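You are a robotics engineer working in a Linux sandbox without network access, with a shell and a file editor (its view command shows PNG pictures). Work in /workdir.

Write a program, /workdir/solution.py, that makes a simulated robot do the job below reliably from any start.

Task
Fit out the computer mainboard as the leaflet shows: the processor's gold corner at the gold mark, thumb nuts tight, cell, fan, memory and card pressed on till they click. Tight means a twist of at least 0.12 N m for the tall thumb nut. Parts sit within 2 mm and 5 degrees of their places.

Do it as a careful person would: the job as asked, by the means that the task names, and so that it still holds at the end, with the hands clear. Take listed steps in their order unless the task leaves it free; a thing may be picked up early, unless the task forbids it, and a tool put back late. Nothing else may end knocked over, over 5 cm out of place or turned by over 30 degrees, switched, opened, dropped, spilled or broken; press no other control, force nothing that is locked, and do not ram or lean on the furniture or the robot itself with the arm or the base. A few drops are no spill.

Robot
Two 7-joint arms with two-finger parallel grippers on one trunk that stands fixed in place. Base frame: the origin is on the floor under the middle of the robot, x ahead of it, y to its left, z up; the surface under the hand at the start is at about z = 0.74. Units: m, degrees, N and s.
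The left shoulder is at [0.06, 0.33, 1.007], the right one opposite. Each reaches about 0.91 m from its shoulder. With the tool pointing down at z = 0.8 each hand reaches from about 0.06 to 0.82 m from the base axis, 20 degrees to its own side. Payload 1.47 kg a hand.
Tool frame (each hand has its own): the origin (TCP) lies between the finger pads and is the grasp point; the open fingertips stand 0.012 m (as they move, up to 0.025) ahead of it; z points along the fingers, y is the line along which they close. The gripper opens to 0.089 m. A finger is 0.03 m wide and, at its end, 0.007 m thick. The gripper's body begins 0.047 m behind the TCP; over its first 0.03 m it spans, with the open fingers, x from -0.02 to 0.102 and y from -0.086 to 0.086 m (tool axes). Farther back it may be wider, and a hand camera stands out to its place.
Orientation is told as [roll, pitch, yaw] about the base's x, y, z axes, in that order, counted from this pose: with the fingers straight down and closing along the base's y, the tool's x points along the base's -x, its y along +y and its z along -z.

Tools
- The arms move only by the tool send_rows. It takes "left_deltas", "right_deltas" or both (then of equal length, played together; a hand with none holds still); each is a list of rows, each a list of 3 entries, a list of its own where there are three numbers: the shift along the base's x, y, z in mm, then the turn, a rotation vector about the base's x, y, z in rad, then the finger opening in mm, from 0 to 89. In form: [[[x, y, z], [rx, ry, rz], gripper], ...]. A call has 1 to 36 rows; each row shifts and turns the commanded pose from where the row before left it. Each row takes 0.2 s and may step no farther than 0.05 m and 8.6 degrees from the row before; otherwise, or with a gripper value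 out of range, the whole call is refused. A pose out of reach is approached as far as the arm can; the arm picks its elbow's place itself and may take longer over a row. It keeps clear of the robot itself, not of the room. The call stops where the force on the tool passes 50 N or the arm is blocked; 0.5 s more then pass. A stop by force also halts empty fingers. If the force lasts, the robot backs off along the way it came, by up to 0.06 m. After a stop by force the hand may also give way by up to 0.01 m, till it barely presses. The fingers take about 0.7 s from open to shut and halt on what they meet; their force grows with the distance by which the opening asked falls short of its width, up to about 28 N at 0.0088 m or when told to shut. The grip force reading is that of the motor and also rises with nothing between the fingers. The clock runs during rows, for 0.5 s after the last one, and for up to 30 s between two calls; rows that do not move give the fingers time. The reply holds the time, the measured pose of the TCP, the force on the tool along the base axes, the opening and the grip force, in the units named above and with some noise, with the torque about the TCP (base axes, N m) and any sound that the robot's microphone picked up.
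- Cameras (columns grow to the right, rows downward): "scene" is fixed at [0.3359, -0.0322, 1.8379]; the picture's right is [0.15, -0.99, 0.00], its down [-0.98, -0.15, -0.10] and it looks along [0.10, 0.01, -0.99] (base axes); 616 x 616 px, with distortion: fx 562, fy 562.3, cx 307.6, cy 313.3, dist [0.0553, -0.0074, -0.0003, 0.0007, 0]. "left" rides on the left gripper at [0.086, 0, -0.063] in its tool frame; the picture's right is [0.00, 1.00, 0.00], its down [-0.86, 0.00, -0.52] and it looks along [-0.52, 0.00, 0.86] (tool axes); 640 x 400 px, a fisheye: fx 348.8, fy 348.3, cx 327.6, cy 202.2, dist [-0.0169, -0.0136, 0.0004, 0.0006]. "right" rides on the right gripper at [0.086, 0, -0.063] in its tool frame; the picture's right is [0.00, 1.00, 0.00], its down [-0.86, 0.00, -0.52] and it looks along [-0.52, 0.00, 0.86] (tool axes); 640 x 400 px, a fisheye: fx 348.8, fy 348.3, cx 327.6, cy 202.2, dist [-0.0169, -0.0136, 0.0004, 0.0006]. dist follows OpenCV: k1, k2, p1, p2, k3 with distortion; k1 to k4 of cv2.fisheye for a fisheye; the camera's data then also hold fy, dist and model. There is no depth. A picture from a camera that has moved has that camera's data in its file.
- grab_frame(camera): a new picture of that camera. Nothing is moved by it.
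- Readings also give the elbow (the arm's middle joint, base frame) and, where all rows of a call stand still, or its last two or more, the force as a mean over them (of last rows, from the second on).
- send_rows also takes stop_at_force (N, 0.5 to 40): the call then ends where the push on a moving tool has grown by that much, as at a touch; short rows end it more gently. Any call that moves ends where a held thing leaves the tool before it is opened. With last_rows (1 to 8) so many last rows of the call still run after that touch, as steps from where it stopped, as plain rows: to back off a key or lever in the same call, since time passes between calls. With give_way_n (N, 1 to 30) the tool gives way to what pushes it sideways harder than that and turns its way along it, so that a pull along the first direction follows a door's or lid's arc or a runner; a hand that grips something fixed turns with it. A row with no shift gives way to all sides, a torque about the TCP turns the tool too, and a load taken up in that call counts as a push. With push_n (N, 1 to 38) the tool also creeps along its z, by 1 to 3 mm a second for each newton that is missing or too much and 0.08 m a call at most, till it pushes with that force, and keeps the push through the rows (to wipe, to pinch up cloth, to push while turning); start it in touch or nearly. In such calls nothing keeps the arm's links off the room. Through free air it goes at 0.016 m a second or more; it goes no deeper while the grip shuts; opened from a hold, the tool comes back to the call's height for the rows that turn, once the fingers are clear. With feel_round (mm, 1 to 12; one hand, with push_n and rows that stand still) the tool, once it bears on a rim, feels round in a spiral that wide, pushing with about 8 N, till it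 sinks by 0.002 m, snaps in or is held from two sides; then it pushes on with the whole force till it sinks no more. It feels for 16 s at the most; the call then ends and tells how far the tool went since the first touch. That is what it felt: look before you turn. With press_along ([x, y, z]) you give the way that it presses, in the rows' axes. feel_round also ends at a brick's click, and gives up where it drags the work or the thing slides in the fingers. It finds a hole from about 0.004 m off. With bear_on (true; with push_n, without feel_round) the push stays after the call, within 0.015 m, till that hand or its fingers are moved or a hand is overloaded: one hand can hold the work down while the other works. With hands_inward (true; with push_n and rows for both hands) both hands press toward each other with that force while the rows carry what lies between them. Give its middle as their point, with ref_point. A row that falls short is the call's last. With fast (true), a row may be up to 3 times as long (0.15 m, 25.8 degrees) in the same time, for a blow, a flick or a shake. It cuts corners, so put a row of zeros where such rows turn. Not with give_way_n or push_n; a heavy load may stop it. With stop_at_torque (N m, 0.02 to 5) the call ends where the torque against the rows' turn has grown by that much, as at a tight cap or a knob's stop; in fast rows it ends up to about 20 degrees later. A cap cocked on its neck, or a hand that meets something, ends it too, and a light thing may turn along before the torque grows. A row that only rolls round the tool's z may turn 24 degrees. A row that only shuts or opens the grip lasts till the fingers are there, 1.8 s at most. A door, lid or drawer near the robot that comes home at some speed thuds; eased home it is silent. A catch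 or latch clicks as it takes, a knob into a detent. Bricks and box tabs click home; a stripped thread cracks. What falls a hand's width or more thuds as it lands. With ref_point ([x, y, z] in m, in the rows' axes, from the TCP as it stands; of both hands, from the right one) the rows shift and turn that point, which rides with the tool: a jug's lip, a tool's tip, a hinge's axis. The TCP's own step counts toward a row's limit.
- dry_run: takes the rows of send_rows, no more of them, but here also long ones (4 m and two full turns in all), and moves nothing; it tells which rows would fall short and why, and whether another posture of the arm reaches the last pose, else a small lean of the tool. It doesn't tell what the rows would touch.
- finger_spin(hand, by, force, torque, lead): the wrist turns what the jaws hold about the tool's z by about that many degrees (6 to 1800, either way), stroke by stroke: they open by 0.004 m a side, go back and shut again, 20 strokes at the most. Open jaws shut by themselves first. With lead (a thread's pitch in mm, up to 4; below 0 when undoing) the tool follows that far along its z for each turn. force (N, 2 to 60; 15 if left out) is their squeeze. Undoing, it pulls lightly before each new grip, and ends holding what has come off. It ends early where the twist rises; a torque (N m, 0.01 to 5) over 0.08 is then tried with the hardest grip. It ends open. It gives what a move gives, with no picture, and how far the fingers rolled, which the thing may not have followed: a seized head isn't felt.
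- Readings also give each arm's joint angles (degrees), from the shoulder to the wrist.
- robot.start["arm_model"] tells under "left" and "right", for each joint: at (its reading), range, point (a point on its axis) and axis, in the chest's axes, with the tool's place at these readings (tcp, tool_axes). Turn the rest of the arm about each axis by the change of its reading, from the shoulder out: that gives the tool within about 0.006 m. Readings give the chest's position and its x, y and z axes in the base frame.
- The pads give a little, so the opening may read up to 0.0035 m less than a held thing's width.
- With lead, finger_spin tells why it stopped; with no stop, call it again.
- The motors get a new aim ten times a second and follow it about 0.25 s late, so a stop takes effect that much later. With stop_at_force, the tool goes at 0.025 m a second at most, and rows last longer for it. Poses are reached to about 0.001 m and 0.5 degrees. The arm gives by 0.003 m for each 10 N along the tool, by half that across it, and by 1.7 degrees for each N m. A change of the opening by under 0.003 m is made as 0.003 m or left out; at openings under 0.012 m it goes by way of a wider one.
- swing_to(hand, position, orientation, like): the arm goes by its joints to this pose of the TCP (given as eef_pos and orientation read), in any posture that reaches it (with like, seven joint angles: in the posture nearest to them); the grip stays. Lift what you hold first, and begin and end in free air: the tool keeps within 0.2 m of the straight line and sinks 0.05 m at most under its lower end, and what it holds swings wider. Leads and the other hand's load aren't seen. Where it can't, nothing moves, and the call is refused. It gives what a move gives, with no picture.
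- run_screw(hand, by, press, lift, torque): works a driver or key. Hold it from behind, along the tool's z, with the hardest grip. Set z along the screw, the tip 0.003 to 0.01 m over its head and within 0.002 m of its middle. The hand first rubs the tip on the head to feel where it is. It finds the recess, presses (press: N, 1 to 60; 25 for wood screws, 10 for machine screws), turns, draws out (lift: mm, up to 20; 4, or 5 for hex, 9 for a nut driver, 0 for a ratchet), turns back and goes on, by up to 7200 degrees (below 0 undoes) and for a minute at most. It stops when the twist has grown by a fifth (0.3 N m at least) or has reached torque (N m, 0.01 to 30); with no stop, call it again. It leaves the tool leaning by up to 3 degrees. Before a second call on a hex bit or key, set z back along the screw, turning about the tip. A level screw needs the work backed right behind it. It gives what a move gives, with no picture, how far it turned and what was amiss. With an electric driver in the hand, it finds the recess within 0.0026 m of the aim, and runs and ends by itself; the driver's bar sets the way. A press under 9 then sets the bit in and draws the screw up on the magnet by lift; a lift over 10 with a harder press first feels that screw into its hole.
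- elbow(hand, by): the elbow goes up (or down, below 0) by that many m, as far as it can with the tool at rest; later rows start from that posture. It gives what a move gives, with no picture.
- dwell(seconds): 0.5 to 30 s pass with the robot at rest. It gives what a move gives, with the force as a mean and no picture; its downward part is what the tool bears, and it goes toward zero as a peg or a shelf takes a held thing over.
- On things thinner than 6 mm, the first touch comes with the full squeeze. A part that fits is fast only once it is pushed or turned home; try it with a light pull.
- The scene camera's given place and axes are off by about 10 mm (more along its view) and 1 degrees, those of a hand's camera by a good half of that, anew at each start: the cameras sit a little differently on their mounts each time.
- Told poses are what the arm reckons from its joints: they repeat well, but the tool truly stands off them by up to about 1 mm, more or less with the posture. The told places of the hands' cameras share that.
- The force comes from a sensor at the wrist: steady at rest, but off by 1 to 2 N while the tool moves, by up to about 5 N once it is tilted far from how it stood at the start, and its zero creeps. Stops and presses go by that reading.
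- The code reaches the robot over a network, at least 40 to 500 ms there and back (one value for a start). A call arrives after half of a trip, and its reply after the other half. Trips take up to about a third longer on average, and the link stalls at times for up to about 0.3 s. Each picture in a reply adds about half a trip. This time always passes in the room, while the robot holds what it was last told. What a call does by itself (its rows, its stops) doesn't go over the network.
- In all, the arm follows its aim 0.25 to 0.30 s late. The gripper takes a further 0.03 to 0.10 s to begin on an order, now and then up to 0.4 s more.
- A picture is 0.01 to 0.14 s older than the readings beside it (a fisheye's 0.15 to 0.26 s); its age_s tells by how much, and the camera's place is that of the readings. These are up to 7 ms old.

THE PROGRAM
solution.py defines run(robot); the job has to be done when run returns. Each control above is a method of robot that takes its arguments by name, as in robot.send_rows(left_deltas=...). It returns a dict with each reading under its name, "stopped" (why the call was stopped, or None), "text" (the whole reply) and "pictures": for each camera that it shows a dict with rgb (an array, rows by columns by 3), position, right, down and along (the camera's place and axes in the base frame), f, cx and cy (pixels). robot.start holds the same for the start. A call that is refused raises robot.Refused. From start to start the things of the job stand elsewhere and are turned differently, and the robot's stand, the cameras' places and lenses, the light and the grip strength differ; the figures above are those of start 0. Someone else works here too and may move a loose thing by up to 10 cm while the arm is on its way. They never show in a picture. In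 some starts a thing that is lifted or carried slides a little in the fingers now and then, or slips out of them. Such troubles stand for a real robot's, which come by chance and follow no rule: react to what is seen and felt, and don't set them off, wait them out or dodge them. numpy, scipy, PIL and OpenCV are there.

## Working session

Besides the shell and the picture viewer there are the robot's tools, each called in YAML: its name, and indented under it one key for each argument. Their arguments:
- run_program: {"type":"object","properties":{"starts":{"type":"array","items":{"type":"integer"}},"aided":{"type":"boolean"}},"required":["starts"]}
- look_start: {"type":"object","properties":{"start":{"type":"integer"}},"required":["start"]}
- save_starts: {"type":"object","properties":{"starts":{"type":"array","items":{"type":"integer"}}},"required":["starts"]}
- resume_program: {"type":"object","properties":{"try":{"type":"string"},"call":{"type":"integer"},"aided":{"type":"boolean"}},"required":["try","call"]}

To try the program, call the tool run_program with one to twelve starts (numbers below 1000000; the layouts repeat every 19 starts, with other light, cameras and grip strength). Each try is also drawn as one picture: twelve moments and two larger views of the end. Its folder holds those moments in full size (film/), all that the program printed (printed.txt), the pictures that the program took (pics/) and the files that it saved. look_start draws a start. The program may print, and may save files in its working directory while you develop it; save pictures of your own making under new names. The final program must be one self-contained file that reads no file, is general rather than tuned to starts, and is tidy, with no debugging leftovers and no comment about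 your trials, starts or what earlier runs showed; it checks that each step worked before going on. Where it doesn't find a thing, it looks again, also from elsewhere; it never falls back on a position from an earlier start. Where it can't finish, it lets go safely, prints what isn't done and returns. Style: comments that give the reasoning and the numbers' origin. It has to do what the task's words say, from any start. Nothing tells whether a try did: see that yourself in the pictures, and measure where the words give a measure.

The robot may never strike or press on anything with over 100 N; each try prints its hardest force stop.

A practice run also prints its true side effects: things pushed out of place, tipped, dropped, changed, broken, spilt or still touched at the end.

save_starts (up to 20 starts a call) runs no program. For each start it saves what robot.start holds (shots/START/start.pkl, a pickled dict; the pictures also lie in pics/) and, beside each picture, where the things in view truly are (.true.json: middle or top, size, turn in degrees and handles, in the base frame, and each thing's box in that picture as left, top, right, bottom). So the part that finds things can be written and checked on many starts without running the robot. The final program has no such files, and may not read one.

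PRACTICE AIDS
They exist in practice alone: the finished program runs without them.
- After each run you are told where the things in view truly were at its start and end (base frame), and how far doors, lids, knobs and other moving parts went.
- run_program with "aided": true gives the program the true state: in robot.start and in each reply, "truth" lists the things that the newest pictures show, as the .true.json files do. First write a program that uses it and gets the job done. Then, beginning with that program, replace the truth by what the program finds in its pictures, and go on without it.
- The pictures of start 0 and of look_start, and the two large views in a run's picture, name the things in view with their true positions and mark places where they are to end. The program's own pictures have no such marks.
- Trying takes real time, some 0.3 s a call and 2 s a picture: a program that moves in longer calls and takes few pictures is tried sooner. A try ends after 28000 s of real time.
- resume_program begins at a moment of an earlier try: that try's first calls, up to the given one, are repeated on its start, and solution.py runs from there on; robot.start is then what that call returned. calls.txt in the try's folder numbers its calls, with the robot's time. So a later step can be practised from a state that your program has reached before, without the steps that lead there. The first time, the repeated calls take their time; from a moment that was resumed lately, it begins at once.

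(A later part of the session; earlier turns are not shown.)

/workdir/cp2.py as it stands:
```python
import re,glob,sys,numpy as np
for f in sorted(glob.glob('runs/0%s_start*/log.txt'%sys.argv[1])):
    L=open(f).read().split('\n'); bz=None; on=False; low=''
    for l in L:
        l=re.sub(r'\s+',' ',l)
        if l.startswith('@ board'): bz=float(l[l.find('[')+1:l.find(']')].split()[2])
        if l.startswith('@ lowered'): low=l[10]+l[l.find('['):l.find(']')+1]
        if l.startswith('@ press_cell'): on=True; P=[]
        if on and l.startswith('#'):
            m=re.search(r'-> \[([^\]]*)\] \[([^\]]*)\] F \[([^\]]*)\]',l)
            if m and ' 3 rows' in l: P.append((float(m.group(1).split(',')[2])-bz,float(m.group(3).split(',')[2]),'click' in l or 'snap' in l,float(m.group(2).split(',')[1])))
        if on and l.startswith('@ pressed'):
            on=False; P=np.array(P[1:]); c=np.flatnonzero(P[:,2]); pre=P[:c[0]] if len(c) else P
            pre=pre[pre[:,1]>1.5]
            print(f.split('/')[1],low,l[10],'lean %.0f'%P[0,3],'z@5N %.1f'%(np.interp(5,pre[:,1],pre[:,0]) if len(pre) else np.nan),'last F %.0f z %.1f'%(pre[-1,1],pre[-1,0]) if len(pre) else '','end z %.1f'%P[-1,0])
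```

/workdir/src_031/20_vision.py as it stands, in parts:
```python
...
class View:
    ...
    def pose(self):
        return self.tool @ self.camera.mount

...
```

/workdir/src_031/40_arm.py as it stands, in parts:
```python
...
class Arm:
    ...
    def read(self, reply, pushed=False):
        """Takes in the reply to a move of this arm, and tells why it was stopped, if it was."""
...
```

```bash
cd /workdir; echo '{"p":0,"order":[[["cell",1]]]}' > inject.json; cat solution.py; python3 -c "
import glob
exec(compile(''.join(open(f).read() for f in sorted(glob.glob('src/*.py'))),'x','exec'))
for g in FINGERTIPS: print(g.pose.round(2), g.cost)
"
```

```text
import sys; sys.path.insert(0,'/workdir')
from devrun import run
[[ 1.   -0.    0.    0.  ]
 [-0.   -1.    0.    0.  ]
 [ 0.    0.   -1.   27.44]
 [ 0.    0.    0.    1.  ]] 0
[[ 0.99 -0.    0.14 11.48]
 [-0.   -1.   -0.   -0.  ]
 [ 0.14  0.   -0.99 29.29]
 [ 0.    0.    0.    1.  ]] 8
[[ 0.96 -0.    0.28  7.74]
 [-0.   -1.   -0.   -0.  ]
 [ 0.28  0.   -0.96 30.63]
 [ 0.    0.    0.    1.  ]] 16
```

run_program:
  starts: [228,229,230,231,232,235,236,240,97,208,108,206]
  aided: true

```text
start 228: the program ran to its end; ended at 252 s after 128 calls; force stops 0; side effects: none; picture: runs/032_start228/film.png
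truly, at the start (base frame, m): computer mainboard middle [0.629, 0.021, 0.761], turned -88.0 degrees; processor middle [0.56, 0.205, 0.753], turned -90.0 degrees; finned heat sink middle [0.524, -0.182, 0.759], turned 176.0 degrees; nylon spacer middle [0.718, 0.228, 0.75], turned -31.0 degrees; nylon spacer middle [0.618, 0.328, 0.75], turned 126.0 degrees; nylon spacer middle [0.388, 0.355, 0.746], turned 30.0 degrees; nylon spacer middle [0.423, 0.043, 0.746], turned 33.0 degrees; coin cell middle [0.56, 0.29, 0.753], turned -90.0 degrees; tall thumb nut middle [0.711, 0.417, 0.747], turned -5.0 degrees; tall thumb nut middle [0.666, 0.306, 0.752], turned -138.0 degrees; tall thumb nut middle [0.664, 0.257, 0.752], turned -75.0 degrees; tall thumb nut middle [0.77, 0.211, 0.747], turned -8.0 degrees; square fan middle [0.394, -0.282, 0.747], turned 132.0 degrees; memory stick middle [0.679, -0.189, 0.761], turned -83.0 degrees; memory stick middle [0.684, -0.231, 0.761], turned -83.0 degrees; network card middle [0.636, -0.314, 0.752], turned -105.0 degrees
truly, at the end (base frame, m): computer mainboard middle [0.629, 0.021, 0.761], turned -88.0 degrees; processor middle [0.56, 0.205, 0.753], turned -90.0 degrees; finned heat sink middle [0.524, -0.182, 0.759], turned 176.0 degrees; nylon spacer middle [0.718, 0.228, 0.75], turned -31.0 degrees; nylon spacer middle [0.618, 0.328, 0.75], turned 126.0 degrees; nylon spacer middle [0.388, 0.355, 0.746], turned 30.0 degrees; nylon spacer middle [0.423, 0.043, 0.746], turned 33.0 degrees; coin cell middle [0.585, 0.078, 0.759], turned 95.0 degrees; tall thumb nut middle [0.711, 0.417, 0.747], turned -5.0 degrees; tall thumb nut middle [0.666, 0.306, 0.752], turned -138.0 degrees; tall thumb nut middle [0.664,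 0.257, 0.752], turned -75.0 degrees; tall thumb nut middle [0.77, 0.211, 0.747], turned -8.0 degrees; square fan middle [0.394, -0.282, 0.747], turned 132.0 degrees; network card middle [0.636, -0.314, 0.752], turned -105.0 degrees; peg rest middle [0.628, 0.26, 0.748], turned -90.0 degrees; card rest middle [0.688, -0.263, 0.746], turned -83.0 degrees

start 229: the program ran to its end; ended at 266 s after 137 calls; force stops 0; side effects: none; picture: runs/032_start229/film.png
truly, at the start (base frame, m): computer mainboard middle [0.618, -0.035, 0.761], turned -90.0 degrees; processor middle [0.56, 0.155, 0.753], turned -90.0 degrees; finned heat sink middle [0.431, -0.222, 0.759], turned 128.0 degrees; nylon spacer middle [0.453, 0.045, 0.746], turned -147.0 degrees; nylon spacer middle [0.478, 0.338, 0.746], turned -2.0 degrees; nylon spacer middle [0.773, 0.194, 0.746], turned -116.0 degrees; nylon spacer middle [0.468, 0.218, 0.746], turned -69.0 degrees; coin cell middle [0.56, 0.24, 0.753], turned -90.0 degrees; tall thumb nut middle [0.67, 0.281, 0.752], turned 67.0 degrees; tall thumb nut middle [0.706, 0.185, 0.752], turned -69.0 degrees; tall thumb nut middle [0.739, 0.154, 0.75], turned 8.0 degrees; tall thumb nut middle [0.755, 0.077, 0.748], turned -136.0 degrees; square fan middle [0.499, -0.342, 0.747], turned -21.0 degrees; memory stick middle [0.69, -0.194, 0.761], turned -89.0 degrees; memory stick middle [0.69, -0.236, 0.761], turned -89.0 degrees; network card middle [0.645, -0.441, 0.748], turned 170.0 degrees
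truly, at the end (base frame, m): computer mainboard middle [0.618, -0.035, 0.761], turned -90.0 degrees; processor middle [0.56, 0.155, 0.753], turned -90.0 degrees; finned heat sink middle [0.431, -0.222, 0.759], turned 128.0 degrees; nylon spacer middle [0.453, 0.045, 0.746], turned -147.0 degrees; nylon spacer middle [0.478, 0.338, 0.746], turned -2.0 degrees; nylon spacer middle [0.773, 0.194, 0.746], turned -116.0 degrees; nylon spacer middle [0.468, 0.218, 0.746], turned -69.0 degrees; coin cell middle [0.576, 0.023, 0.759], turned -89.0 degrees; tall thumb nut middle [0.67, 0.281, 0.752], turned 67.0 degrees; tall thumb nut middle [0.706, 0.185, 0.752], turned -69.0 degrees; tall thumb nut middle [0.739, 0.154, 0.75], turned 8.0 degrees; tall thumb nut middle [0.755, 0.077, 0.748], turned -136.0 degrees; square fan middle [0.499, -0.342, 0.747], turned -21.0 degrees; memory stick middle [0.69, -0.194, 0.761], turned -89.0 degrees; memory stick middle [0.69, -0.236, 0.761], turned -89.0 degrees; network card middle [0.645, -0.441, 0.748], turned 170.0 degrees

start 230: the program ran to its end; ended at 231 s after 128 calls; force stops 0; side effects: none; picture: runs/032_start230/film.png
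truly, at the start (base frame, m): computer mainboard middle [0.683, 0.025, 0.761], turned -96.0 degrees; processor middle [0.61, 0.205, 0.753], turned -90.0 degrees; finned heat sink middle [0.492, -0.107, 0.759], turned -65.0 degrees; nylon spacer middle [0.537, 0.298, 0.746], turned 118.0 degrees; nylon spacer middle [0.707, 0.18, 0.75], turned -42.0 degrees; nylon spacer middle [0.512, 0.179, 0.746], turned 74.0 degrees; nylon spacer middle [0.496, 0.04, 0.746], turned -16.0 degrees; coin cell middle [0.61, 0.29, 0.753], turned -90.0 degrees; tall thumb nut middle [0.719, 0.353, 0.752], turned -178.0 degrees; tall thumb nut middle [0.723, 0.276, 0.752], turned 45.0 degrees; tall thumb nut middle [0.86, 0.257, 0.747], turned -80.0 degrees; tall thumb nut middle [0.751, 0.174, 0.752], turned -19.0 degrees; square fan middle [0.595, -0.421, 0.747], turned 11.0 degrees; memory stick middle [0.739, -0.134, 0.761], turned -92.0 degrees; memory stick middle [0.738, -0.176, 0.761], turned -92.0 degrees; network card middle [0.725, -0.344, 0.75], turned 20.0 degrees
truly, at the end (base frame, m): computer mainboard middle [0.683, 0.025, 0.761], turned -96.0 degrees; processor middle [0.61, 0.205, 0.753], turned -90.0 degrees; finned heat sink middle [0.492, -0.107, 0.759], turned -65.0 degrees; nylon spacer middle [0.537, 0.298, 0.746], turned 118.0 degrees; nylon spacer middle [0.707, 0.18, 0.75], turned -42.0 degrees; nylon spacer middle [0.512, 0.179, 0.746], turned 74.0 degrees; nylon spacer middle [0.496, 0.04, 0.746], turned -16.0 degrees; coin cell middle [0.648, 0.087, 0.759], turned 174.0 degrees; tall thumb nut middle [0.719, 0.353, 0.752], turned -178.0 degrees; tall thumb nut middle [0.723, 0.276, 0.752], turned 45.0 degrees; tall thumb nut middle [0.86, 0.257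, 0.747], turned -80.0 degrees; tall thumb nut middle [0.751, 0.174, 0.752], turned -19.0 degrees; square fan middle [0.595, -0.421, 0.747], turned 11.0 degrees; memory stick middle [0.739, -0.134, 0.761], turned -92.0 degrees; memory stick middle [0.738, -0.176, 0.761], turned -92.0 degrees; network card middle [0.725, -0.344, 0.75], turned 20.0 degrees

start 231: the program ran to its end; ended at 263 s after 128 calls; force stops 0; side effects: none; picture: runs/032_start231/film.png
truly, at the start (base frame, m): computer mainboard middle [0.637, 0.009, 0.761], turned -92.0 degrees; processor middle [0.56, 0.205, 0.753], turned -90.0 degrees; finned heat sink middle [0.452, -0.088, 0.759], turned -1.0 degrees; nylon spacer middle [0.437, 0.091, 0.746], turned -61.0 degrees; nylon spacer middle [0.552, 0.389, 0.746], turned -154.0 degrees; nylon spacer middle [0.629, 0.452, 0.746], turned -28.0 degrees; nylon spacer middle [0.449, 0.347, 0.746], turned -154.0 degrees; coin cell middle [0.56, 0.29, 0.753], turned -90.0 degrees; tall thumb nut middle [0.735, 0.396, 0.747], turned -118.0 degrees; tall thumb nut middle [0.794, 0.264, 0.747], turned -84.0 degrees; tall thumb nut middle [0.76, 0.195, 0.747], turned 57.0 degrees; tall thumb nut middle [0.706, 0.156, 0.75], turned -155.0 degrees; square fan middle [0.403, -0.222, 0.747], turned 63.0 degrees; memory stick middle [0.642, -0.188, 0.761], turned -80.0 degrees; memory stick middle [0.649, -0.229, 0.761], turned -80.0 degrees; network card middle [0.632, -0.369, 0.751], turned -35.0 degrees
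truly, at the end (base frame, m): computer mainboard middle [0.637, 0.009, 0.761], turned -92.0 degrees; processor middle [0.56, 0.205, 0.753], turned -90.0 degrees; finned heat sink middle [0.452, -0.088, 0.759], turned -1.0 degrees; nylon spacer middle [0.437, 0.091, 0.746], turned -61.0 degrees; nylon spacer middle [0.552, 0.389, 0.746], turned -154.0 degrees; nylon spacer middle [0.629, 0.452, 0.746], turned -28.0 degrees; nylon spacer middle [0.449, 0.347, 0.746], turned -154.0 degrees; coin cell middle [0.597, 0.069, 0.759], turned 88.0 degrees; tall thumb nut middle [0.735, 0.396, 0.747], turned -118.0 degrees; tall thumb nut middle [0.794, 0.264, 0.747], turned -84.0 degrees; tall thumb nut middle [0.76, 0.195, 0.747], turned 57.0 degrees; tall thumb nut middle [0.706, 0.156, 0.75], turned -155.0 degrees; square fan middle [0.403, -0.222, 0.747], turned 63.0 degrees; memory stick middle [0.642, -0.188, 0.761], turned -80.0 degrees; memory stick middle [0.649, -0.229, 0.761], turned -80.0 degrees; network card middle [0.632, -0.369, 0.751], turned -35.0 degrees

start 232: the program ran to its end; ended at 287 s after 128 calls; force stops 0; side effects: none; picture: runs/032_start232/film.png
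truly, at the start (base frame, m): computer mainboard middle [0.618, 0.015, 0.761], turned -90.0 degrees; processor middle [0.525, 0.223, 0.753], turned -66.0 degrees; finned heat sink middle [0.503, -0.2, 0.759], turned -153.0 degrees; nylon spacer middle [0.756, -0.002, 0.746], turned -3.0 degrees; nylon spacer middle [0.633, 0.376, 0.75], turned -153.0 degrees; nylon spacer middle [0.649, 0.311, 0.75], turned 45.0 degrees; nylon spacer middle [0.474, 0.103, 0.746], turned -14.0 degrees; coin cell middle [0.489, 0.3, 0.753], turned -66.0 degrees; tall thumb nut middle [0.759, 0.37, 0.747], turned 37.0 degrees; tall thumb nut middle [0.797, 0.248, 0.748], turned 53.0 degrees; tall thumb nut middle [0.682, 0.322, 0.749], turned 145.0 degrees; tall thumb nut middle [0.673, 0.265, 0.752], turned -118.0 degrees; square fan middle [0.402, -0.313, 0.747], turned -34.0 degrees; memory stick middle [0.679, -0.155, 0.761], turned -96.0 degrees; memory stick middle [0.674, -0.197, 0.761], turned -96.0 degrees; network card middle [0.69, -0.301, 0.752], turned -110.0 degrees
truly, at the end (base frame, m): computer mainboard middle [0.618, 0.015, 0.761], turned -90.0 degrees; processor middle [0.525, 0.223, 0.753], turned -66.0 degrees; finned heat sink middle [0.503, -0.2, 0.759], turned -153.0 degrees; nylon spacer middle [0.756, -0.002, 0.746], turned -3.0 degrees; nylon spacer middle [0.633, 0.376, 0.75], turned -153.0 degrees; nylon spacer middle [0.649, 0.311, 0.75], turned 45.0 degrees; nylon spacer middle [0.474, 0.103, 0.746], turned -14.0 degrees; coin cell middle [0.576, 0.073, 0.759], turned -99.0 degrees; tall thumb nut middle [0.759, 0.37, 0.747], turned 37.0 degrees; tall thumb nut middle [0.797, 0.248, 0.748], turned 53.0 degrees; tall thumb nut middle [0.682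, 0.322, 0.749], turned 145.0 degrees; tall thumb nut middle [0.673, 0.265, 0.752], turned -118.0 degrees; square fan middle [0.402, -0.313, 0.747], turned -34.0 degrees; memory stick middle [0.679, -0.155, 0.761], turned -96.0 degrees; memory stick middle [0.674, -0.197, 0.761], turned -96.0 degrees; network card middle [0.69, -0.301, 0.752], turned -110.0 degrees

start 235: the program ran to its end; ended at 223 s after 128 calls; force stops 0; side effects: none; picture: runs/032_start235/film.png
truly, at the start (base frame, m): computer mainboard middle [0.638, 0.003, 0.761], turned -84.0 degrees; processor middle [0.61, 0.205, 0.753], turned -90.0 degrees; finned heat sink middle [0.531, -0.218, 0.759], turned -87.0 degrees; nylon spacer middle [0.483, 0.157, 0.746], turned 26.0 degrees; nylon spacer middle [0.692, 0.333, 0.75], turned -157.0 degrees; nylon spacer middle [0.505, 0.261, 0.746], turned -119.0 degrees; nylon spacer middle [0.464, -0.042, 0.746], turned 53.0 degrees; coin cell middle [0.61, 0.29, 0.753], turned -90.0 degrees; tall thumb nut middle [0.594, 0.393, 0.747], turned 115.0 degrees; tall thumb nut middle [0.782, 0.267, 0.749], turned 127.0 degrees; tall thumb nut middle [0.731, 0.203, 0.752], turned -92.0 degrees; tall thumb nut middle [0.779, 0.163, 0.749], turned 164.0 degrees; square fan middle [0.408, -0.23, 0.747], turned 51.0 degrees; memory stick middle [0.733, -0.155, 0.761], turned -90.0 degrees; memory stick middle [0.733, -0.197, 0.761], turned -90.0 degrees; network card middle [0.758, -0.288, 0.752], turned -97.0 degrees
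truly, at the end (base frame, m): computer mainboard middle [0.638, 0.003, 0.761], turned -84.0 degrees; processor middle [0.61, 0.205, 0.753], turned -90.0 degrees; finned heat sink middle [0.531, -0.218, 0.759], turned -87.0 degrees; nylon spacer middle [0.483, 0.157, 0.746], turned 26.0 degrees; nylon spacer middle [0.692, 0.333, 0.75], turned -157.0 degrees; nylon spacer middle [0.505, 0.261, 0.746], turned -119.0 degrees; nylon spacer middle [0.464, -0.042, 0.746], turned 53.0 degrees; coin cell middle [0.591, 0.056, 0.759], turned 95.0 degrees; tall thumb nut middle [0.594, 0.393, 0.747], turned 115.0 degrees; tall thumb nut middle [0.782, 0.267, 0.749], turned 89.0 degrees; tall thumb nut middle [0.733, 0.203, 0.751], turned -27.0 degrees; tall thumb nut middle [0.779, 0.163, 0.749], turned 153.0 degrees; square fan middle [0.408, -0.23, 0.747], turned 51.0 degrees; memory stick middle [0.733, -0.155, 0.761], turned -90.0 degrees; memory stick middle [0.733, -0.197, 0.761], turned -90.0 degrees; network card middle [0.758, -0.288, 0.752], turned -97.0 degrees

start 236: the program ran to its end; ended at 229 s after 128 calls; force stops 0; side effects: none; picture: runs/032_start236/film.png
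truly, at the start (base frame, m): computer mainboard middle [0.645, 0.071, 0.761], turned -86.0 degrees; processor middle [0.552, 0.291, 0.753], turned -102.0 degrees; finned heat sink middle [0.338, -0.118, 0.759], turned 112.0 degrees; nylon spacer middle [0.44, 0.133, 0.746], turned 163.0 degrees; nylon spacer middle [0.688, 0.301, 0.75], turned -132.0 degrees; nylon spacer middle [0.808, 0.375, 0.746], turned -93.0 degrees; nylon spacer middle [0.505, 0.123, 0.746], turned -69.0 degrees; coin cell middle [0.569, 0.374, 0.753], turned -102.0 degrees; tall thumb nut middle [0.683, 0.44, 0.75], turned 72.0 degrees; tall thumb nut middle [0.672, 0.335, 0.752], turned -107.0 degrees; tall thumb nut middle [0.633, 0.307, 0.755], turned -11.0 degrees; tall thumb nut middle [0.701, 0.256, 0.752], turned -107.0 degrees; square fan middle [0.5, -0.204, 0.747], turned -52.0 degrees; memory stick middle [0.65, -0.134, 0.761], turned -84.0 degrees; memory stick middle [0.654, -0.175, 0.761], turned -84.0 degrees; network card middle [0.635, -0.299, 0.748], turned -167.0 degrees
truly, at the end (base frame, m): computer mainboard middle [0.645, 0.071, 0.761], turned -86.0 degrees; processor middle [0.552, 0.291, 0.753], turned -102.0 degrees; finned heat sink middle [0.338, -0.118, 0.759], turned 112.0 degrees; nylon spacer middle [0.44, 0.133, 0.746], turned 163.0 degrees; nylon spacer middle [0.688, 0.301, 0.75], turned -132.0 degrees; nylon spacer middle [0.808, 0.375, 0.746], turned -93.0 degrees; nylon spacer middle [0.505, 0.123, 0.746], turned -69.0 degrees; coin cell middle [0.6, 0.126, 0.759], turned -172.0 degrees; tall thumb nut middle [0.681, 0.44, 0.749], turned 124.0 degrees; tall thumb nut middle [0.67, 0.336, 0.751], turned -172.0 degrees; tall thumb nut middle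 [0.633, 0.307, 0.755], turned -5.0 degrees; tall thumb nut middle [0.699, 0.257, 0.751], turned -171.0 degrees; square fan middle [0.5, -0.204, 0.747], turned -52.0 degrees; memory stick middle [0.65, -0.134, 0.761], turned -84.0 degrees; memory stick middle [0.654, -0.175, 0.761], turned -84.0 degrees; network card middle [0.635, -0.299, 0.748], turned -167.0 degrees

start 240: the program ran to its end; ended at 241 s after 128 calls; force stops 0; side effects: none; picture: runs/032_start240/film.png
truly, at the start (base frame, m): computer mainboard middle [0.582, 0.005, 0.761], turned -93.0 degrees; processor middle [0.542, 0.24, 0.753], turned -95.0 degrees; finned heat sink middle [0.469, -0.189, 0.759], turned -27.0 degrees; nylon spacer middle [0.579, 0.359, 0.75], turned 61.0 degrees; nylon spacer middle [0.47, 0.185, 0.746], turned -65.0 degrees; nylon spacer middle [0.517, 0.324, 0.75], turned -24.0 degrees; nylon spacer middle [0.437, 0.129, 0.746], turned 172.0 degrees; coin cell middle [0.549, 0.325, 0.753], turned -95.0 degrees; tall thumb nut middle [0.687, 0.415, 0.747], turned -131.0 degrees; tall thumb nut middle [0.771, 0.294, 0.747], turned 75.0 degrees; tall thumb nut middle [0.684, 0.207, 0.752], turned 60.0 degrees; tall thumb nut middle [0.73, 0.087, 0.747], turned 126.0 degrees; square fan middle [0.383, -0.385, 0.747], turned 49.0 degrees; memory stick middle [0.643, -0.159, 0.761], turned -87.0 degrees; memory stick middle [0.645, -0.201, 0.761], turned -87.0 degrees; network card middle [0.71, -0.343, 0.75], turned 157.0 degrees
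truly, at the end (base frame, m): computer mainboard middle [0.582, 0.005, 0.761], turned -93.0 degrees; processor middle [0.542, 0.24, 0.753], turned -95.0 degrees; finned heat sink middle [0.469, -0.189, 0.759], turned -27.0 degrees; nylon spacer middle [0.579, 0.359, 0.75], turned 61.0 degrees; nylon spacer middle [0.47, 0.185, 0.746], turned -65.0 degrees; nylon spacer middle [0.517, 0.324, 0.75], turned -24.0 degrees; nylon spacer middle [0.437, 0.129, 0.746], turned 172.0 degrees; coin cell middle [0.543, 0.065, 0.759], turned 172.0 degrees; tall thumb nut middle [0.687, 0.415, 0.747], turned -131.0 degrees; tall thumb nut middle [0.771, 0.294, 0.747], turned 75.0 degrees; tall thumb nut middle [0.684, 0.207, 0.752], turned 60.0 degrees; tall thumb nut middle [0.73, 0.087, 0.747], turned 126.0 degrees; square fan middle [0.383, -0.385, 0.747], turned 49.0 degrees; memory stick middle [0.643, -0.159, 0.761], turned -87.0 degrees; memory stick middle [0.645, -0.201, 0.761], turned -87.0 degrees; network card middle [0.71, -0.343, 0.75], turned 157.0 degrees

start 97: the program ran to its end; ended at 356 s after 180 calls; force stops 0; side effects: none; picture: runs/032_start97/film.png
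truly, at the start (base frame, m): computer mainboard middle [0.683, 0.025, 0.761], turned -96.0 degrees; processor middle [0.61, 0.205, 0.753], turned -90.0 degrees; finned heat sink middle [0.492, -0.107, 0.759], turned -65.0 degrees; nylon spacer middle [0.537, 0.298, 0.746], turned 118.0 degrees; nylon spacer middle [0.707, 0.18, 0.75], turned -42.0 degrees; nylon spacer middle [0.512, 0.179, 0.746], turned 74.0 degrees; nylon spacer middle [0.496, 0.04, 0.746], turned -16.0 degrees; coin cell middle [0.61, 0.29, 0.753], turned -90.0 degrees; tall thumb nut middle [0.719, 0.353, 0.752], turned -178.0 degrees; tall thumb nut middle [0.723, 0.276, 0.752], turned 45.0 degrees; tall thumb nut middle [0.86, 0.257, 0.747], turned -80.0 degrees; tall thumb nut middle [0.751, 0.174, 0.752], turned -19.0 degrees; square fan middle [0.595, -0.421, 0.747], turned 11.0 degrees; memory stick middle [0.739, -0.134, 0.761], turned -92.0 degrees; memory stick middle [0.738, -0.176, 0.761], turned -92.0 degrees; network card middle [0.725, -0.344, 0.75], turned 20.0 degrees
truly, at the end (base frame, m): computer mainboard middle [0.683, 0.025, 0.761], turned -96.0 degrees; processor middle [0.61, 0.205, 0.753], turned -90.0 degrees; finned heat sink middle [0.492, -0.107, 0.759], turned -65.0 degrees; nylon spacer middle [0.537, 0.298, 0.746], turned 118.0 degrees; nylon spacer middle [0.707, 0.18, 0.75], turned -42.0 degrees; nylon spacer middle [0.512, 0.179, 0.746], turned 74.0 degrees; nylon spacer middle [0.496, 0.04, 0.746], turned -16.0 degrees; coin cell middle [0.648, 0.087, 0.759], turned -22.0 degrees; tall thumb nut middle [0.719, 0.353, 0.752], turned -179.0 degrees; tall thumb nut middle [0.722, 0.278, 0.751], turned 110.0 degrees; tall thumb nut middle [0.86, 0.257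, 0.747], turned -80.0 degrees; tall thumb nut middle [0.75, 0.172, 0.751], turned -84.0 degrees; square fan middle [0.595, -0.421, 0.747], turned 11.0 degrees; memory stick middle [0.739, -0.134, 0.761], turned -92.0 degrees; memory stick middle [0.738, -0.176, 0.761], turned -92.0 degrees; network card middle [0.725, -0.344, 0.75], turned 20.0 degrees

start 208: the program ran to its end; ended at 237 s after 128 calls; force stops 0; side effects: none; picture: runs/032_start208/film.png
truly, at the start (base frame, m): computer mainboard middle [0.643, 0.056, 0.761], turned -94.0 degrees; processor middle [0.56, 0.255, 0.753], turned -90.0 degrees; finned heat sink middle [0.461, -0.171, 0.759], turned -163.0 degrees; nylon spacer middle [0.483, 0.421, 0.746], turned -123.0 degrees; nylon spacer middle [0.456, 0.249, 0.746], turned -30.0 degrees; nylon spacer middle [0.45, 0.145, 0.746], turned 86.0 degrees; nylon spacer middle [0.753, 0.245, 0.746], turned -159.0 degrees; coin cell middle [0.56, 0.34, 0.753], turned -90.0 degrees; tall thumb nut middle [0.784, 0.361, 0.748], turned 136.0 degrees; tall thumb nut middle [0.733, 0.31, 0.749], turned -164.0 degrees; tall thumb nut middle [0.696, 0.286, 0.766], turned 90.0 degrees; tall thumb nut middle [0.649, 0.259, 0.752], turned -76.0 degrees; square fan middle [0.418, -0.287, 0.747], turned 102.0 degrees; memory stick middle [0.683, -0.105, 0.761], turned -90.0 degrees; memory stick middle [0.683, -0.147, 0.761], turned -90.0 degrees; network card middle [0.814, -0.298, 0.748], turned -151.0 degrees
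truly, at the end (base frame, m): computer mainboard middle [0.643, 0.056, 0.761], turned -94.0 degrees; processor middle [0.56, 0.255, 0.753], turned -90.0 degrees; finned heat sink middle [0.461, -0.171, 0.759], turned -163.0 degrees; nylon spacer middle [0.483, 0.421, 0.746], turned -123.0 degrees; nylon spacer middle [0.456, 0.249, 0.746], turned -30.0 degrees; nylon spacer middle [0.45, 0.145, 0.746], turned 86.0 degrees; nylon spacer middle [0.753, 0.245, 0.746], turned -159.0 degrees; coin cell middle [0.605, 0.116, 0.759], turned 88.0 degrees; tall thumb nut middle [0.784, 0.361, 0.748], turned 136.0 degrees; tall thumb nut middle [0.733, 0.31, 0.749], turned -167.0 degrees; tall thumb nut middle [0.696, 0.286, 0.766], turned 90.0 degrees; tall thumb nut middle [0.649, 0.259, 0.752], turned -76.0 degrees; square fan middle [0.418, -0.287, 0.747], turned 102.0 degrees; memory stick middle [0.683, -0.105, 0.761], turned -90.0 degrees; memory stick middle [0.683, -0.147, 0.761], turned -90.0 degrees; network card middle [0.814, -0.298, 0.748], turned -151.0 degrees

start 108: the program ran to its end; ended at 229 s after 128 calls; force stops 0; side effects: none; picture: runs/032_start108/film.png
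truly, at the start (base frame, m): computer mainboard middle [0.615, 0.02, 0.761], turned -91.0 degrees; processor middle [0.481, 0.206, 0.753], turned -94.0 degrees; finned heat sink middle [0.337, -0.046, 0.759], turned -108.0 degrees; nylon spacer middle [0.719, 0.427, 0.746], turned 156.0 degrees; nylon spacer middle [0.656, 0.391, 0.746], turned -92.0 degrees; nylon spacer middle [0.758, 0.037, 0.746], turned -120.0 degrees; nylon spacer middle [0.691, 0.192, 0.746], turned -27.0 degrees; coin cell middle [0.488, 0.291, 0.753], turned -94.0 degrees; tall thumb nut middle [0.775, 0.326, 0.747], turned 93.0 degrees; tall thumb nut middle [0.564, 0.297, 0.752], turned -175.0 degrees; tall thumb nut middle [0.647, 0.214, 0.752], turned -98.0 degrees; tall thumb nut middle [0.592, 0.174, 0.752], turned 163.0 degrees; square fan middle [0.462, -0.303, 0.747], turned -73.0 degrees; memory stick middle [0.679, -0.176, 0.761], turned -99.0 degrees; memory stick middle [0.672, -0.217, 0.761], turned -99.0 degrees; network card middle [0.734, -0.334, 0.752], turned -88.0 degrees
truly, at the end (base frame, m): computer mainboard middle [0.615, 0.02, 0.761], turned -91.0 degrees; processor middle [0.481, 0.206, 0.753], turned -94.0 degrees; finned heat sink middle [0.337, -0.046, 0.759], turned -108.0 degrees; nylon spacer middle [0.719, 0.427, 0.746], turned 156.0 degrees; nylon spacer middle [0.656, 0.391, 0.746], turned -92.0 degrees; nylon spacer middle [0.758, 0.037, 0.746], turned -120.0 degrees; nylon spacer middle [0.691, 0.192, 0.746], turned -27.0 degrees; coin cell middle [0.575, 0.079, 0.759], turned 84.0 degrees; tall thumb nut middle [0.775, 0.326, 0.747], turned 93.0 degrees; tall thumb nut middle [0.564, 0.297, 0.752], turned -175.0 degrees; tall thumb nut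 middle [0.647, 0.214, 0.752], turned -98.0 degrees; tall thumb nut middle [0.592, 0.174, 0.752], turned 163.0 degrees; square fan middle [0.462, -0.303, 0.747], turned -73.0 degrees; memory stick middle [0.679, -0.176, 0.761], turned -99.0 degrees; memory stick middle [0.672, -0.217, 0.761], turned -99.0 degrees; network card middle [0.734, -0.334, 0.752], turned -88.0 degrees

start 206: the program ran to its end; ended at 246 s after 128 calls; force stops 0; side effects: none; picture: runs/032_start206/film.png
truly, at the start (base frame, m): computer mainboard middle [0.605, 0.005, 0.761], turned -87.0 degrees; processor middle [0.457, 0.239, 0.753], turned -98.0 degrees; finned heat sink middle [0.453, -0.182, 0.759], turned -165.0 degrees; nylon spacer middle [0.758, 0.063, 0.746], turned -136.0 degrees; nylon spacer middle [0.592, 0.224, 0.75], turned -92.0 degrees; nylon spacer middle [0.759, -0.057, 0.746], turned -165.0 degrees; nylon spacer middle [0.563, 0.248, 0.75], turned -171.0 degrees; coin cell middle [0.469, 0.323, 0.753], turned -98.0 degrees; tall thumb nut middle [0.727, 0.304, 0.747], turned 142.0 degrees; tall thumb nut middle [0.639, 0.328, 0.75], turned -23.0 degrees; tall thumb nut middle [0.754, 0.172, 0.748], turned -57.0 degrees; tall thumb nut middle [0.666, 0.178, 0.748], turned 160.0 degrees; square fan middle [0.449, -0.295, 0.747], turned 54.0 degrees; memory stick middle [0.66, -0.191, 0.761], turned -85.0 degrees; memory stick middle [0.663, -0.233, 0.761], turned -85.0 degrees; network card middle [0.716, -0.299, 0.752], turned 57.0 degrees
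truly, at the end (base frame, m): computer mainboard middle [0.605, 0.005, 0.761], turned -87.0 degrees; processor middle [0.457, 0.239, 0.753], turned -98.0 degrees; finned heat sink middle [0.453, -0.182, 0.759], turned -165.0 degrees; nylon spacer middle [0.758, 0.063, 0.746], turned -136.0 degrees; nylon spacer middle [0.592, 0.224, 0.75], turned -92.0 degrees; nylon spacer middle [0.759, -0.057, 0.746], turned -165.0 degrees; nylon spacer middle [0.563, 0.248, 0.75], turned -171.0 degrees; coin cell middle [0.56, 0.061, 0.759], turned 102.0 degrees; tall thumb nut middle [0.727, 0.304, 0.747], turned 142.0 degrees; tall thumb nut middle [0.639, 0.328, 0.75], turned -23.0 degrees; tall thumb nut middle [0.754, 0.172, 0.748], turned -57.0 degrees; tall thumb nut middle [0.666, 0.178, 0.748], turned 160.0 degrees; square fan middle [0.449, -0.295, 0.747], turned 54.0 degrees; memory stick middle [0.66, -0.191, 0.761], turned -85.0 degrees; memory stick middle [0.663, -0.233, 0.761], turned -85.0 degrees; network card middle [0.716, -0.299, 0.752], turned 57.0 degrees
```

```bash
cd /workdir; python3 cs.py '32' | cut -c1-400;  python3 cp2.py '32'; G='^@' W=170 ./lg 32_97 | sed -n '/PLAN cell/,$p'
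```

```text
032_start108 g0 z752.4 776.5/0.0 776.6/0.0 T[ 0.6 0. -0.5] t2(0.2) t2(0.5) [-0.2 -0.3 0.7] low T[-58.2 -41.8 3.3] PT
032_start206 g0 z752.7 775.3/0.8 775.3/0.7 T[ 0.4 0. -1.4] t7(7.2) t11(0.2) [-0.4 -0.3 1.2] low T[-58. -42.1 4.5] PT
032_start208 g0 z752.5 776.0/0.8 776.0/0.9 T[-0.3 0. -0.7] t5(0.2) t5(0.4) [ 0.4 -0.3 0.4] low T[-58. -42.1 3. ] PT
032_start228 g0 z752.7 775.7/0.4 775.7/0.4 T[ 0.5 0. -0.5] t3(0.0) t3(0.2) [-0.1 -1.2 0.9] low F[-58.2 -42.1 3. ] PT
032_start229 g0 z752.7 775.9/-0.2 775.9/-0.1 T[ 0.3 0. -1.1] t3(0.3) t3(0.1) [0.2 0.7 0.3] low T[-58.1 -42.4 3.5] PT
032_start230 g0 z752.6 776.6/0.1 776.6/0.0 T[ 0.9 0. -0.6] t4(0.3) t4(0.4) [ 0.6 -0.5 -0.1] low T[-58.3 -41.8 3.2] PT
032_start231 g0 z752.4 776.3/0.4 776.4/0.4 T[ 0.1 0. -0.9] t4(0.1) t4(0.2) [0. 0.9 0.8] low T[-58.2 -42.2 3.6] PT
032_start232 g0 z752.6 775.7/-0.4 775.7/-0.4 T[-0.5 0. -1.2] t7(0.2) t6(0.1) [ 0.8 -0.7 0.9] low T[-58.8 -41.6 3.8] PT
032_start235 g0 z752.6 776.8/0.5 776.0/0.5 T[ 0.4 0. -0.9] t2(0.2) t2(0.1) [ 0.2 -0.1 0.1] low T[-58.4 -41.6 3.4] PT
032_start236 g0 z752.3 776.4/0.0 776.4/-0.1 T[-0.3 0. -0.3] t3(0.3) t4(0.2) [-0.4 0.3 0.4] low F[-58.4 -42.4 2.9] PT
032_start240 g0 z752.6 776.4/0.2 776.5/0.1 T[-0.5 0. -0.4] t5(0.2) t4(0.3) [-0. -1. 0.] low F[-58.3 -41.8 2.6] PT
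032_start97 g0 z752.6 777.3/-0.1 779.3/3.8 F  
    g42 z752.3 773.7/0.0 773.7/-0.1 T[ 0.2 -0. -0.2] t40(40.0) 
    g18 z741.6 
    g0 z741.8 765.2/1.7 765.6/2.8 T[-0.6 0. -0.8] t0(0.3) t1(0.4) [ 0.1 -0.1 0.2] low T[-58. -41.5 3. ] PT
032_start108 T[-58.2 -41.8 3.3] T lean 0 z@5N 29.7 last F 16 z 29.8 end z 28.5
032_start206 T[-58. -42.1 4.5] T lean 0 z@5N 29.8 last F 16 z 29.4 end z 28.4
032_start208 T[-58. -42.1 3. ] T lean 0 z@5N 29.8 last F 14 z 29.3 end z 28.3
032_start228 F[-58.2 -42.1 3. ] T lean 0 z@5N 29.2 last F 13 z 28.8 end z 28.5
032_start229 T[-58.1 -42.4 3.5] T lean -0 z@5N 30.0 last F 15 z 29.6 end z 28.6
032_start230 T[-58.3 -41.8 3.2] T lean -0 z@5N 30.3 last F 13 z 30.0 end z 28.7
032_start231 T[-58.2 -42.2 3.6] T lean -0 z@5N 30.9 last F 17 z 30.3 end z 29.4
032_start232 T[-58.8 -41.6 3.8] T lean 0 z@5N 29.8 last F 16 z 29.4 end z 28.6
032_start235 T[-58.4 -41.6 3.4] T lean -0 z@5N 30.0 last F 17 z 29.4 end z 28.3
032_start236 F[-58.4 -42.4 2.9] T lean 0 z@5N 30.1 last F 12 z 29.8 end z 28.6
032_start240 F[-58.3 -41.8 2.6] T lean -0 z@5N 29.4 last F 14 z 29.1 end z 28.2
032_start97 T[-58. -41.5 3. ] T lean 0 z@5N 30.3 last F 14 z 29.9 end z 29.1
@ PLAN cell [609.8 290.5 752.6] left g0(F w20 c0.0) cost 11.3 to [-58. -42. 2.2] 2s 14:19:19
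@ pick_up
@ examine cell [610. 290.2 750.9] yaw -0.0 tilt 0.0 share 1.00 ev 32 rest 0 TRUE-mid [-0. -0.2 0.5] tilt 0 yaw -90.0 moved [0.2 -0.4 -0.1] 0s
@ hold False 9.9 of 20.0 
@ release 
@ setback the fingers did not get hold of the cell
@ PRINT the fingers did not get hold of the cell; trying again
@ seek cell [610. 290.2 752.5]
@ note True cell [604.1 289. 751.1] yaw -173.3 tilt 45.1 share 0.99 ev 32 rest 3 TRUE-mid [-0. 0. -0.3] tilt 45 yaw -98.0
@ PLAN cell [603. 289. 752.3] left g42(S w20 c0.0) STAGE cost 25.4 to [57.9 -299.5 -10.] 4s 14:19:49
@ pick_up
@ examine cell [604.2 289. 750.8] yaw -173.2 tilt 45.4 share 0.95 ev 59 rest 3 TRUE-mid [-0. -0. 0.1] tilt 45 yaw -98.0 moved [0. 0. -0.4] 1s
@ hold True 20.1 of 20.0 [0.2 -0. -0.2]
@ put_down
@ load1 [0. 0. 0.] [0. 0. -0.] 0/0 foot [58.2 -299.5 35.] yaw 141.4 tilt 40.0 TRUE-mid [0.1 0.3 0.4] tilt 40 yaw 125.0
@ release [57.9 -299.3 -10.5] yaw 140.8 tilt 40.0
@ seek cell [380.2 -0. 747.1]
@ note True cell [377.8 -1.8 743.2] yaw -0.0 tilt 180.0 share 1.00 ev 32 rest 2 TRUE-mid [0.2 -0.2 0.4] tilt 0 yaw 118.0
@ PLAN cell [377.8 -1.8 741.6] right g18(O w20 c0.0) > g16(S w20 c6.7) STAGE cost 16.7 to [57.1 -298.9 -13.4] 1s 14:20:38
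@ pick_up
@ examine cell [377.8 -2. 740.2] yaw -0.1 tilt 0.0 share 0.91 ev 56 rest 1 TRUE-mid [0.2 -0. 0.2] tilt 0 yaw 118.0 moved [0. -0.2 0.2] 1s
@ setback the cell lies otherwise than it seemed
@ PRINT the cell lies otherwise than it seemed; trying again
@ PLAN cell [377.8 -2. 741.8] left g0(F w20 c0.0) cost 15.0 to [-58. -42. 2.2] 3s 14:20:50
@ pick_up
@ examine cell [377.9 -2. 740.1] yaw -0.2 tilt 0.0 share 0.85 ev 75 rest 1 TRUE-mid [0.1 -0. 0.3] tilt 0 yaw 118.0 moved [0.1 0. -0.1] 1s
@ hold True 20.1 of 20.0 [-0.6 0. -0.8]
@ insert
@ board [683. 24.8 756.2] yaw -96.1 tilt 0.0 0.83 of 392 [-0.2 -0.1 -0.2 0. -0. 0.]
@ load1 [0.2 0. 0.1] [-0. 0.2 -0.] 16/16 foot [-57.5 -42.2 32.8] yaw 0.3 tilt 0.3 TRUE-mid [-0.1 0.5 0.4] tilt 0 yaw -22.0
@ board [683.2 25. 756.3] yaw -96.1 tilt 0.0 0.78 of 364 [0.2 0.2 -0.1 0. 0. 0.]
@ load1 [0. 0. 0.] [-0. -0. -0.] 16/16 foot [-58. -41.6 14.9] yaw -0.2 tilt 0.4 TRUE-mid [0.1 -0.1 0.2] tilt 1 yaw -22.0
@ lowered True [-58. -41.5 3.] yaw -0.2 tilt 0.2
@ release [-58. -41.5 3.] yaw -0.2 tilt 0.2
@ press_cell
@ press from 
@ pressed True 
@ DONE cell
@ END left: {'processor': 1,'spacer': 4,'heat sink': 1,'thumb nut': 4,'fan': 1,'memory stick': 2,'card': 1} calls 180 547 s wall,66 s cpu 203 MB
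```

```bash
cd /workdir; n=$(./lg 32_97 | grep -n 'hold False' | head -1 | cut -d: -f1); W=260 ./lg 32_97 $((n-12)) $((n+3)); G='polish|table' ./lg 32_97; G='polish|table' ./lg 32_230;  n=$(./lg 32_230 | grep -n 'hold True' | head -1 | cut -d: -f1); W=260 ./lg 32_230 $((n-5)) $((n+3));
```

```text
#89 L swing -> [541.3,25.2,902.5] [0.0,30.9,-179.8] F [-1.0,-0.7,-0.4] T [0.09,-0.14,0.05] o20.1 0.0 
#90 L 3 [-0.1 0. -0.] g20.0 -> [541.5,25.1,902.0] [0.0,30.9,-179.9] F [-0.7,-0.5,-0.4] T [0.06,-0.1,0.03] o20.1 0.0 
@ PLAN cell [609.8 290.5 752.6] left g0(F w20 c0.0) cost 11.3 to [-58. -42. 2.2] 2s 14:19:19
@ pick_up
#92 L swing -> [655.6,290.6,847.9] [0.0,0.0,-89.8] F [0.5,0.0,-0.3] T [-0.02,0.07,-0.02] o20.1 0.1 
#93 L 3 [-0.1 -0.1 0.] g32.0 -> [654.8,290.6,847.2] [-0.1,0.1,-90.0] F [0.1,0.0,0.1] T [-0.01,0.04,-0.01] o32.1 0.0 
#95 L 5 [-45. -0. -25.] g32.0 -> [609.6,290.8,822.1] [-0.1,0.1,-90.0] F [0.0,0.0,-0.3] T [-0.02,0.01,-0.01] o32.1 0.1 
@ examine cell [610. 290.2 750.9] yaw -0.0 tilt 0.0 share 1.00 ev 32 rest 0 TRUE-mid [-0. -0.2 0.5] tilt 0 yaw -90.0 moved [0.2 -0.4 -0.1] 0s
#97 L 3 [0.4 -0.6 -9.9] g32.0 -> [610.1,289.7,811.8] [-0.1,0.1,-90.0] F [0.0,0.4,-0.1] T [-0.07,0.01,-0.01] o32.1 0.0 
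#98 L 11 [-0.1 0.5 -26.6] g32.0 {'F': 5} -> [610.2,291.2,785.1] [0.0,-0.4,-90.0] F [0.0,0.1,-0.1] T [-0.04,0.02,-0.01] o32.1 0.0 
#99 L 16 [-0.2 -1. -8.2] g32.0 {'F': 3} -> [610.2,289.9,777.3] [0.0,0.1,-89.9] F [-0.1,0.1,-0.1] T [-0.02,0.0,0.0] o32.1 0.0 
#100 L 3 [0 0 0] g10.0 -> [611.1,289.7,779.3] [0.2,0.1,-89.9] F [0.8,0.0,3.8] T [0.02,0.06,0.0] o9.9 0.0 
@ hold False 9.9 of 20.0 
@ release 
#101 L 3 [0 0 0] g32.0 -> [609.8,289.4,776.9] [0.2,0.1,-89.9] F [0.1,0.2,-0.4] T [-0.04,0.01,-0.01] o32.1 0.0 
#102 L 4 [0.1 0.8 44.6] g32.0 -> [609.6,290.4,821.7] [0.0,0.0,-89.9] F [0.3,0.1,0.1] T [-0.03,0.06,-0.01] o32.1 0.1 
@ table 739.76
@ polish [683.1 24.9 756.2] yaw -95.9 tilt 0.0 0.89 [-4. -3.3 -4.2]
@ table 740.66
@ polish [683.2 24.9 757.1] yaw -96.1 tilt 0.0 0.90 [-0.6 4.2 2.1]
@ table 740.16
@ polish [683.2 24.9 756.6] yaw -96.1 tilt 0.0 0.85 [1.2 -3.2 -6.8]
@ table 740.46
@ polish [682.9 25.4 756.9] yaw -96.2 tilt 0.0 0.91 [-2.8 1.4 -10.6]
@ examine cell [609.8 290.4 751.] yaw 0.0 tilt 0.0 share 0.98 ev 31 rest 0 TRUE-mid [0.2 -0.4 0.4] tilt 0 yaw -90.0 moved [0.6 0.2 0.] 0s
#96 L 3 [1. 0.3 -9.8] g32.0 -> [610.4,290.6,812.6] [0.2,0.2,-179.9] F [-0.1,0.2,-0.1] T [-0.03,-0.01,0.0] o31.9 0.0 
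#97 L 12 [-0.6 -0.2 -27.4] g32.0 {'F': 5} -> [609.5,290.6,785.4] [0.1,0.0,179.9] F [0.2,0.2,0.1] T [-0.02,0.03,0.0] o31.9 0.1 
#98 L 17 [0.3 -0.2 -8.5] g32.0 {'F': 3} -> [608.9,290.6,776.6] [0.1,-0.1,179.9] F [-0.2,0.2,0.1] T [-0.02,-0.03,0.0] o31.9 0.0 
#99 L 3 [0 0 0] g10.0 -> [608.9,290.6,776.6] [0.1,-0.1,179.9] F [-0.1,0.2,0.0] T [-0.02,-0.02,0.0] o19.9 24.7 
@ hold True 19.9 of 20.0 [0.9 0. -0.6]
#100 L 7 [0. 0. 20.] g10.0 {'F': 10} -> [609.0,290.7,796.4] [0.1,0.0,179.9] F [-0.1,0.1,-0.2] T [0.0,-0.01,0.0] o19.9 24.4 
#101 L 3 [0. 0. 25.] g10.0 -> [609.0,290.7,821.3] [0.1,-0.1,179.9] F [0.2,-0.2,0.0] T [0.04,0.03,0.0] o19.9 24.0 
@ insert
```

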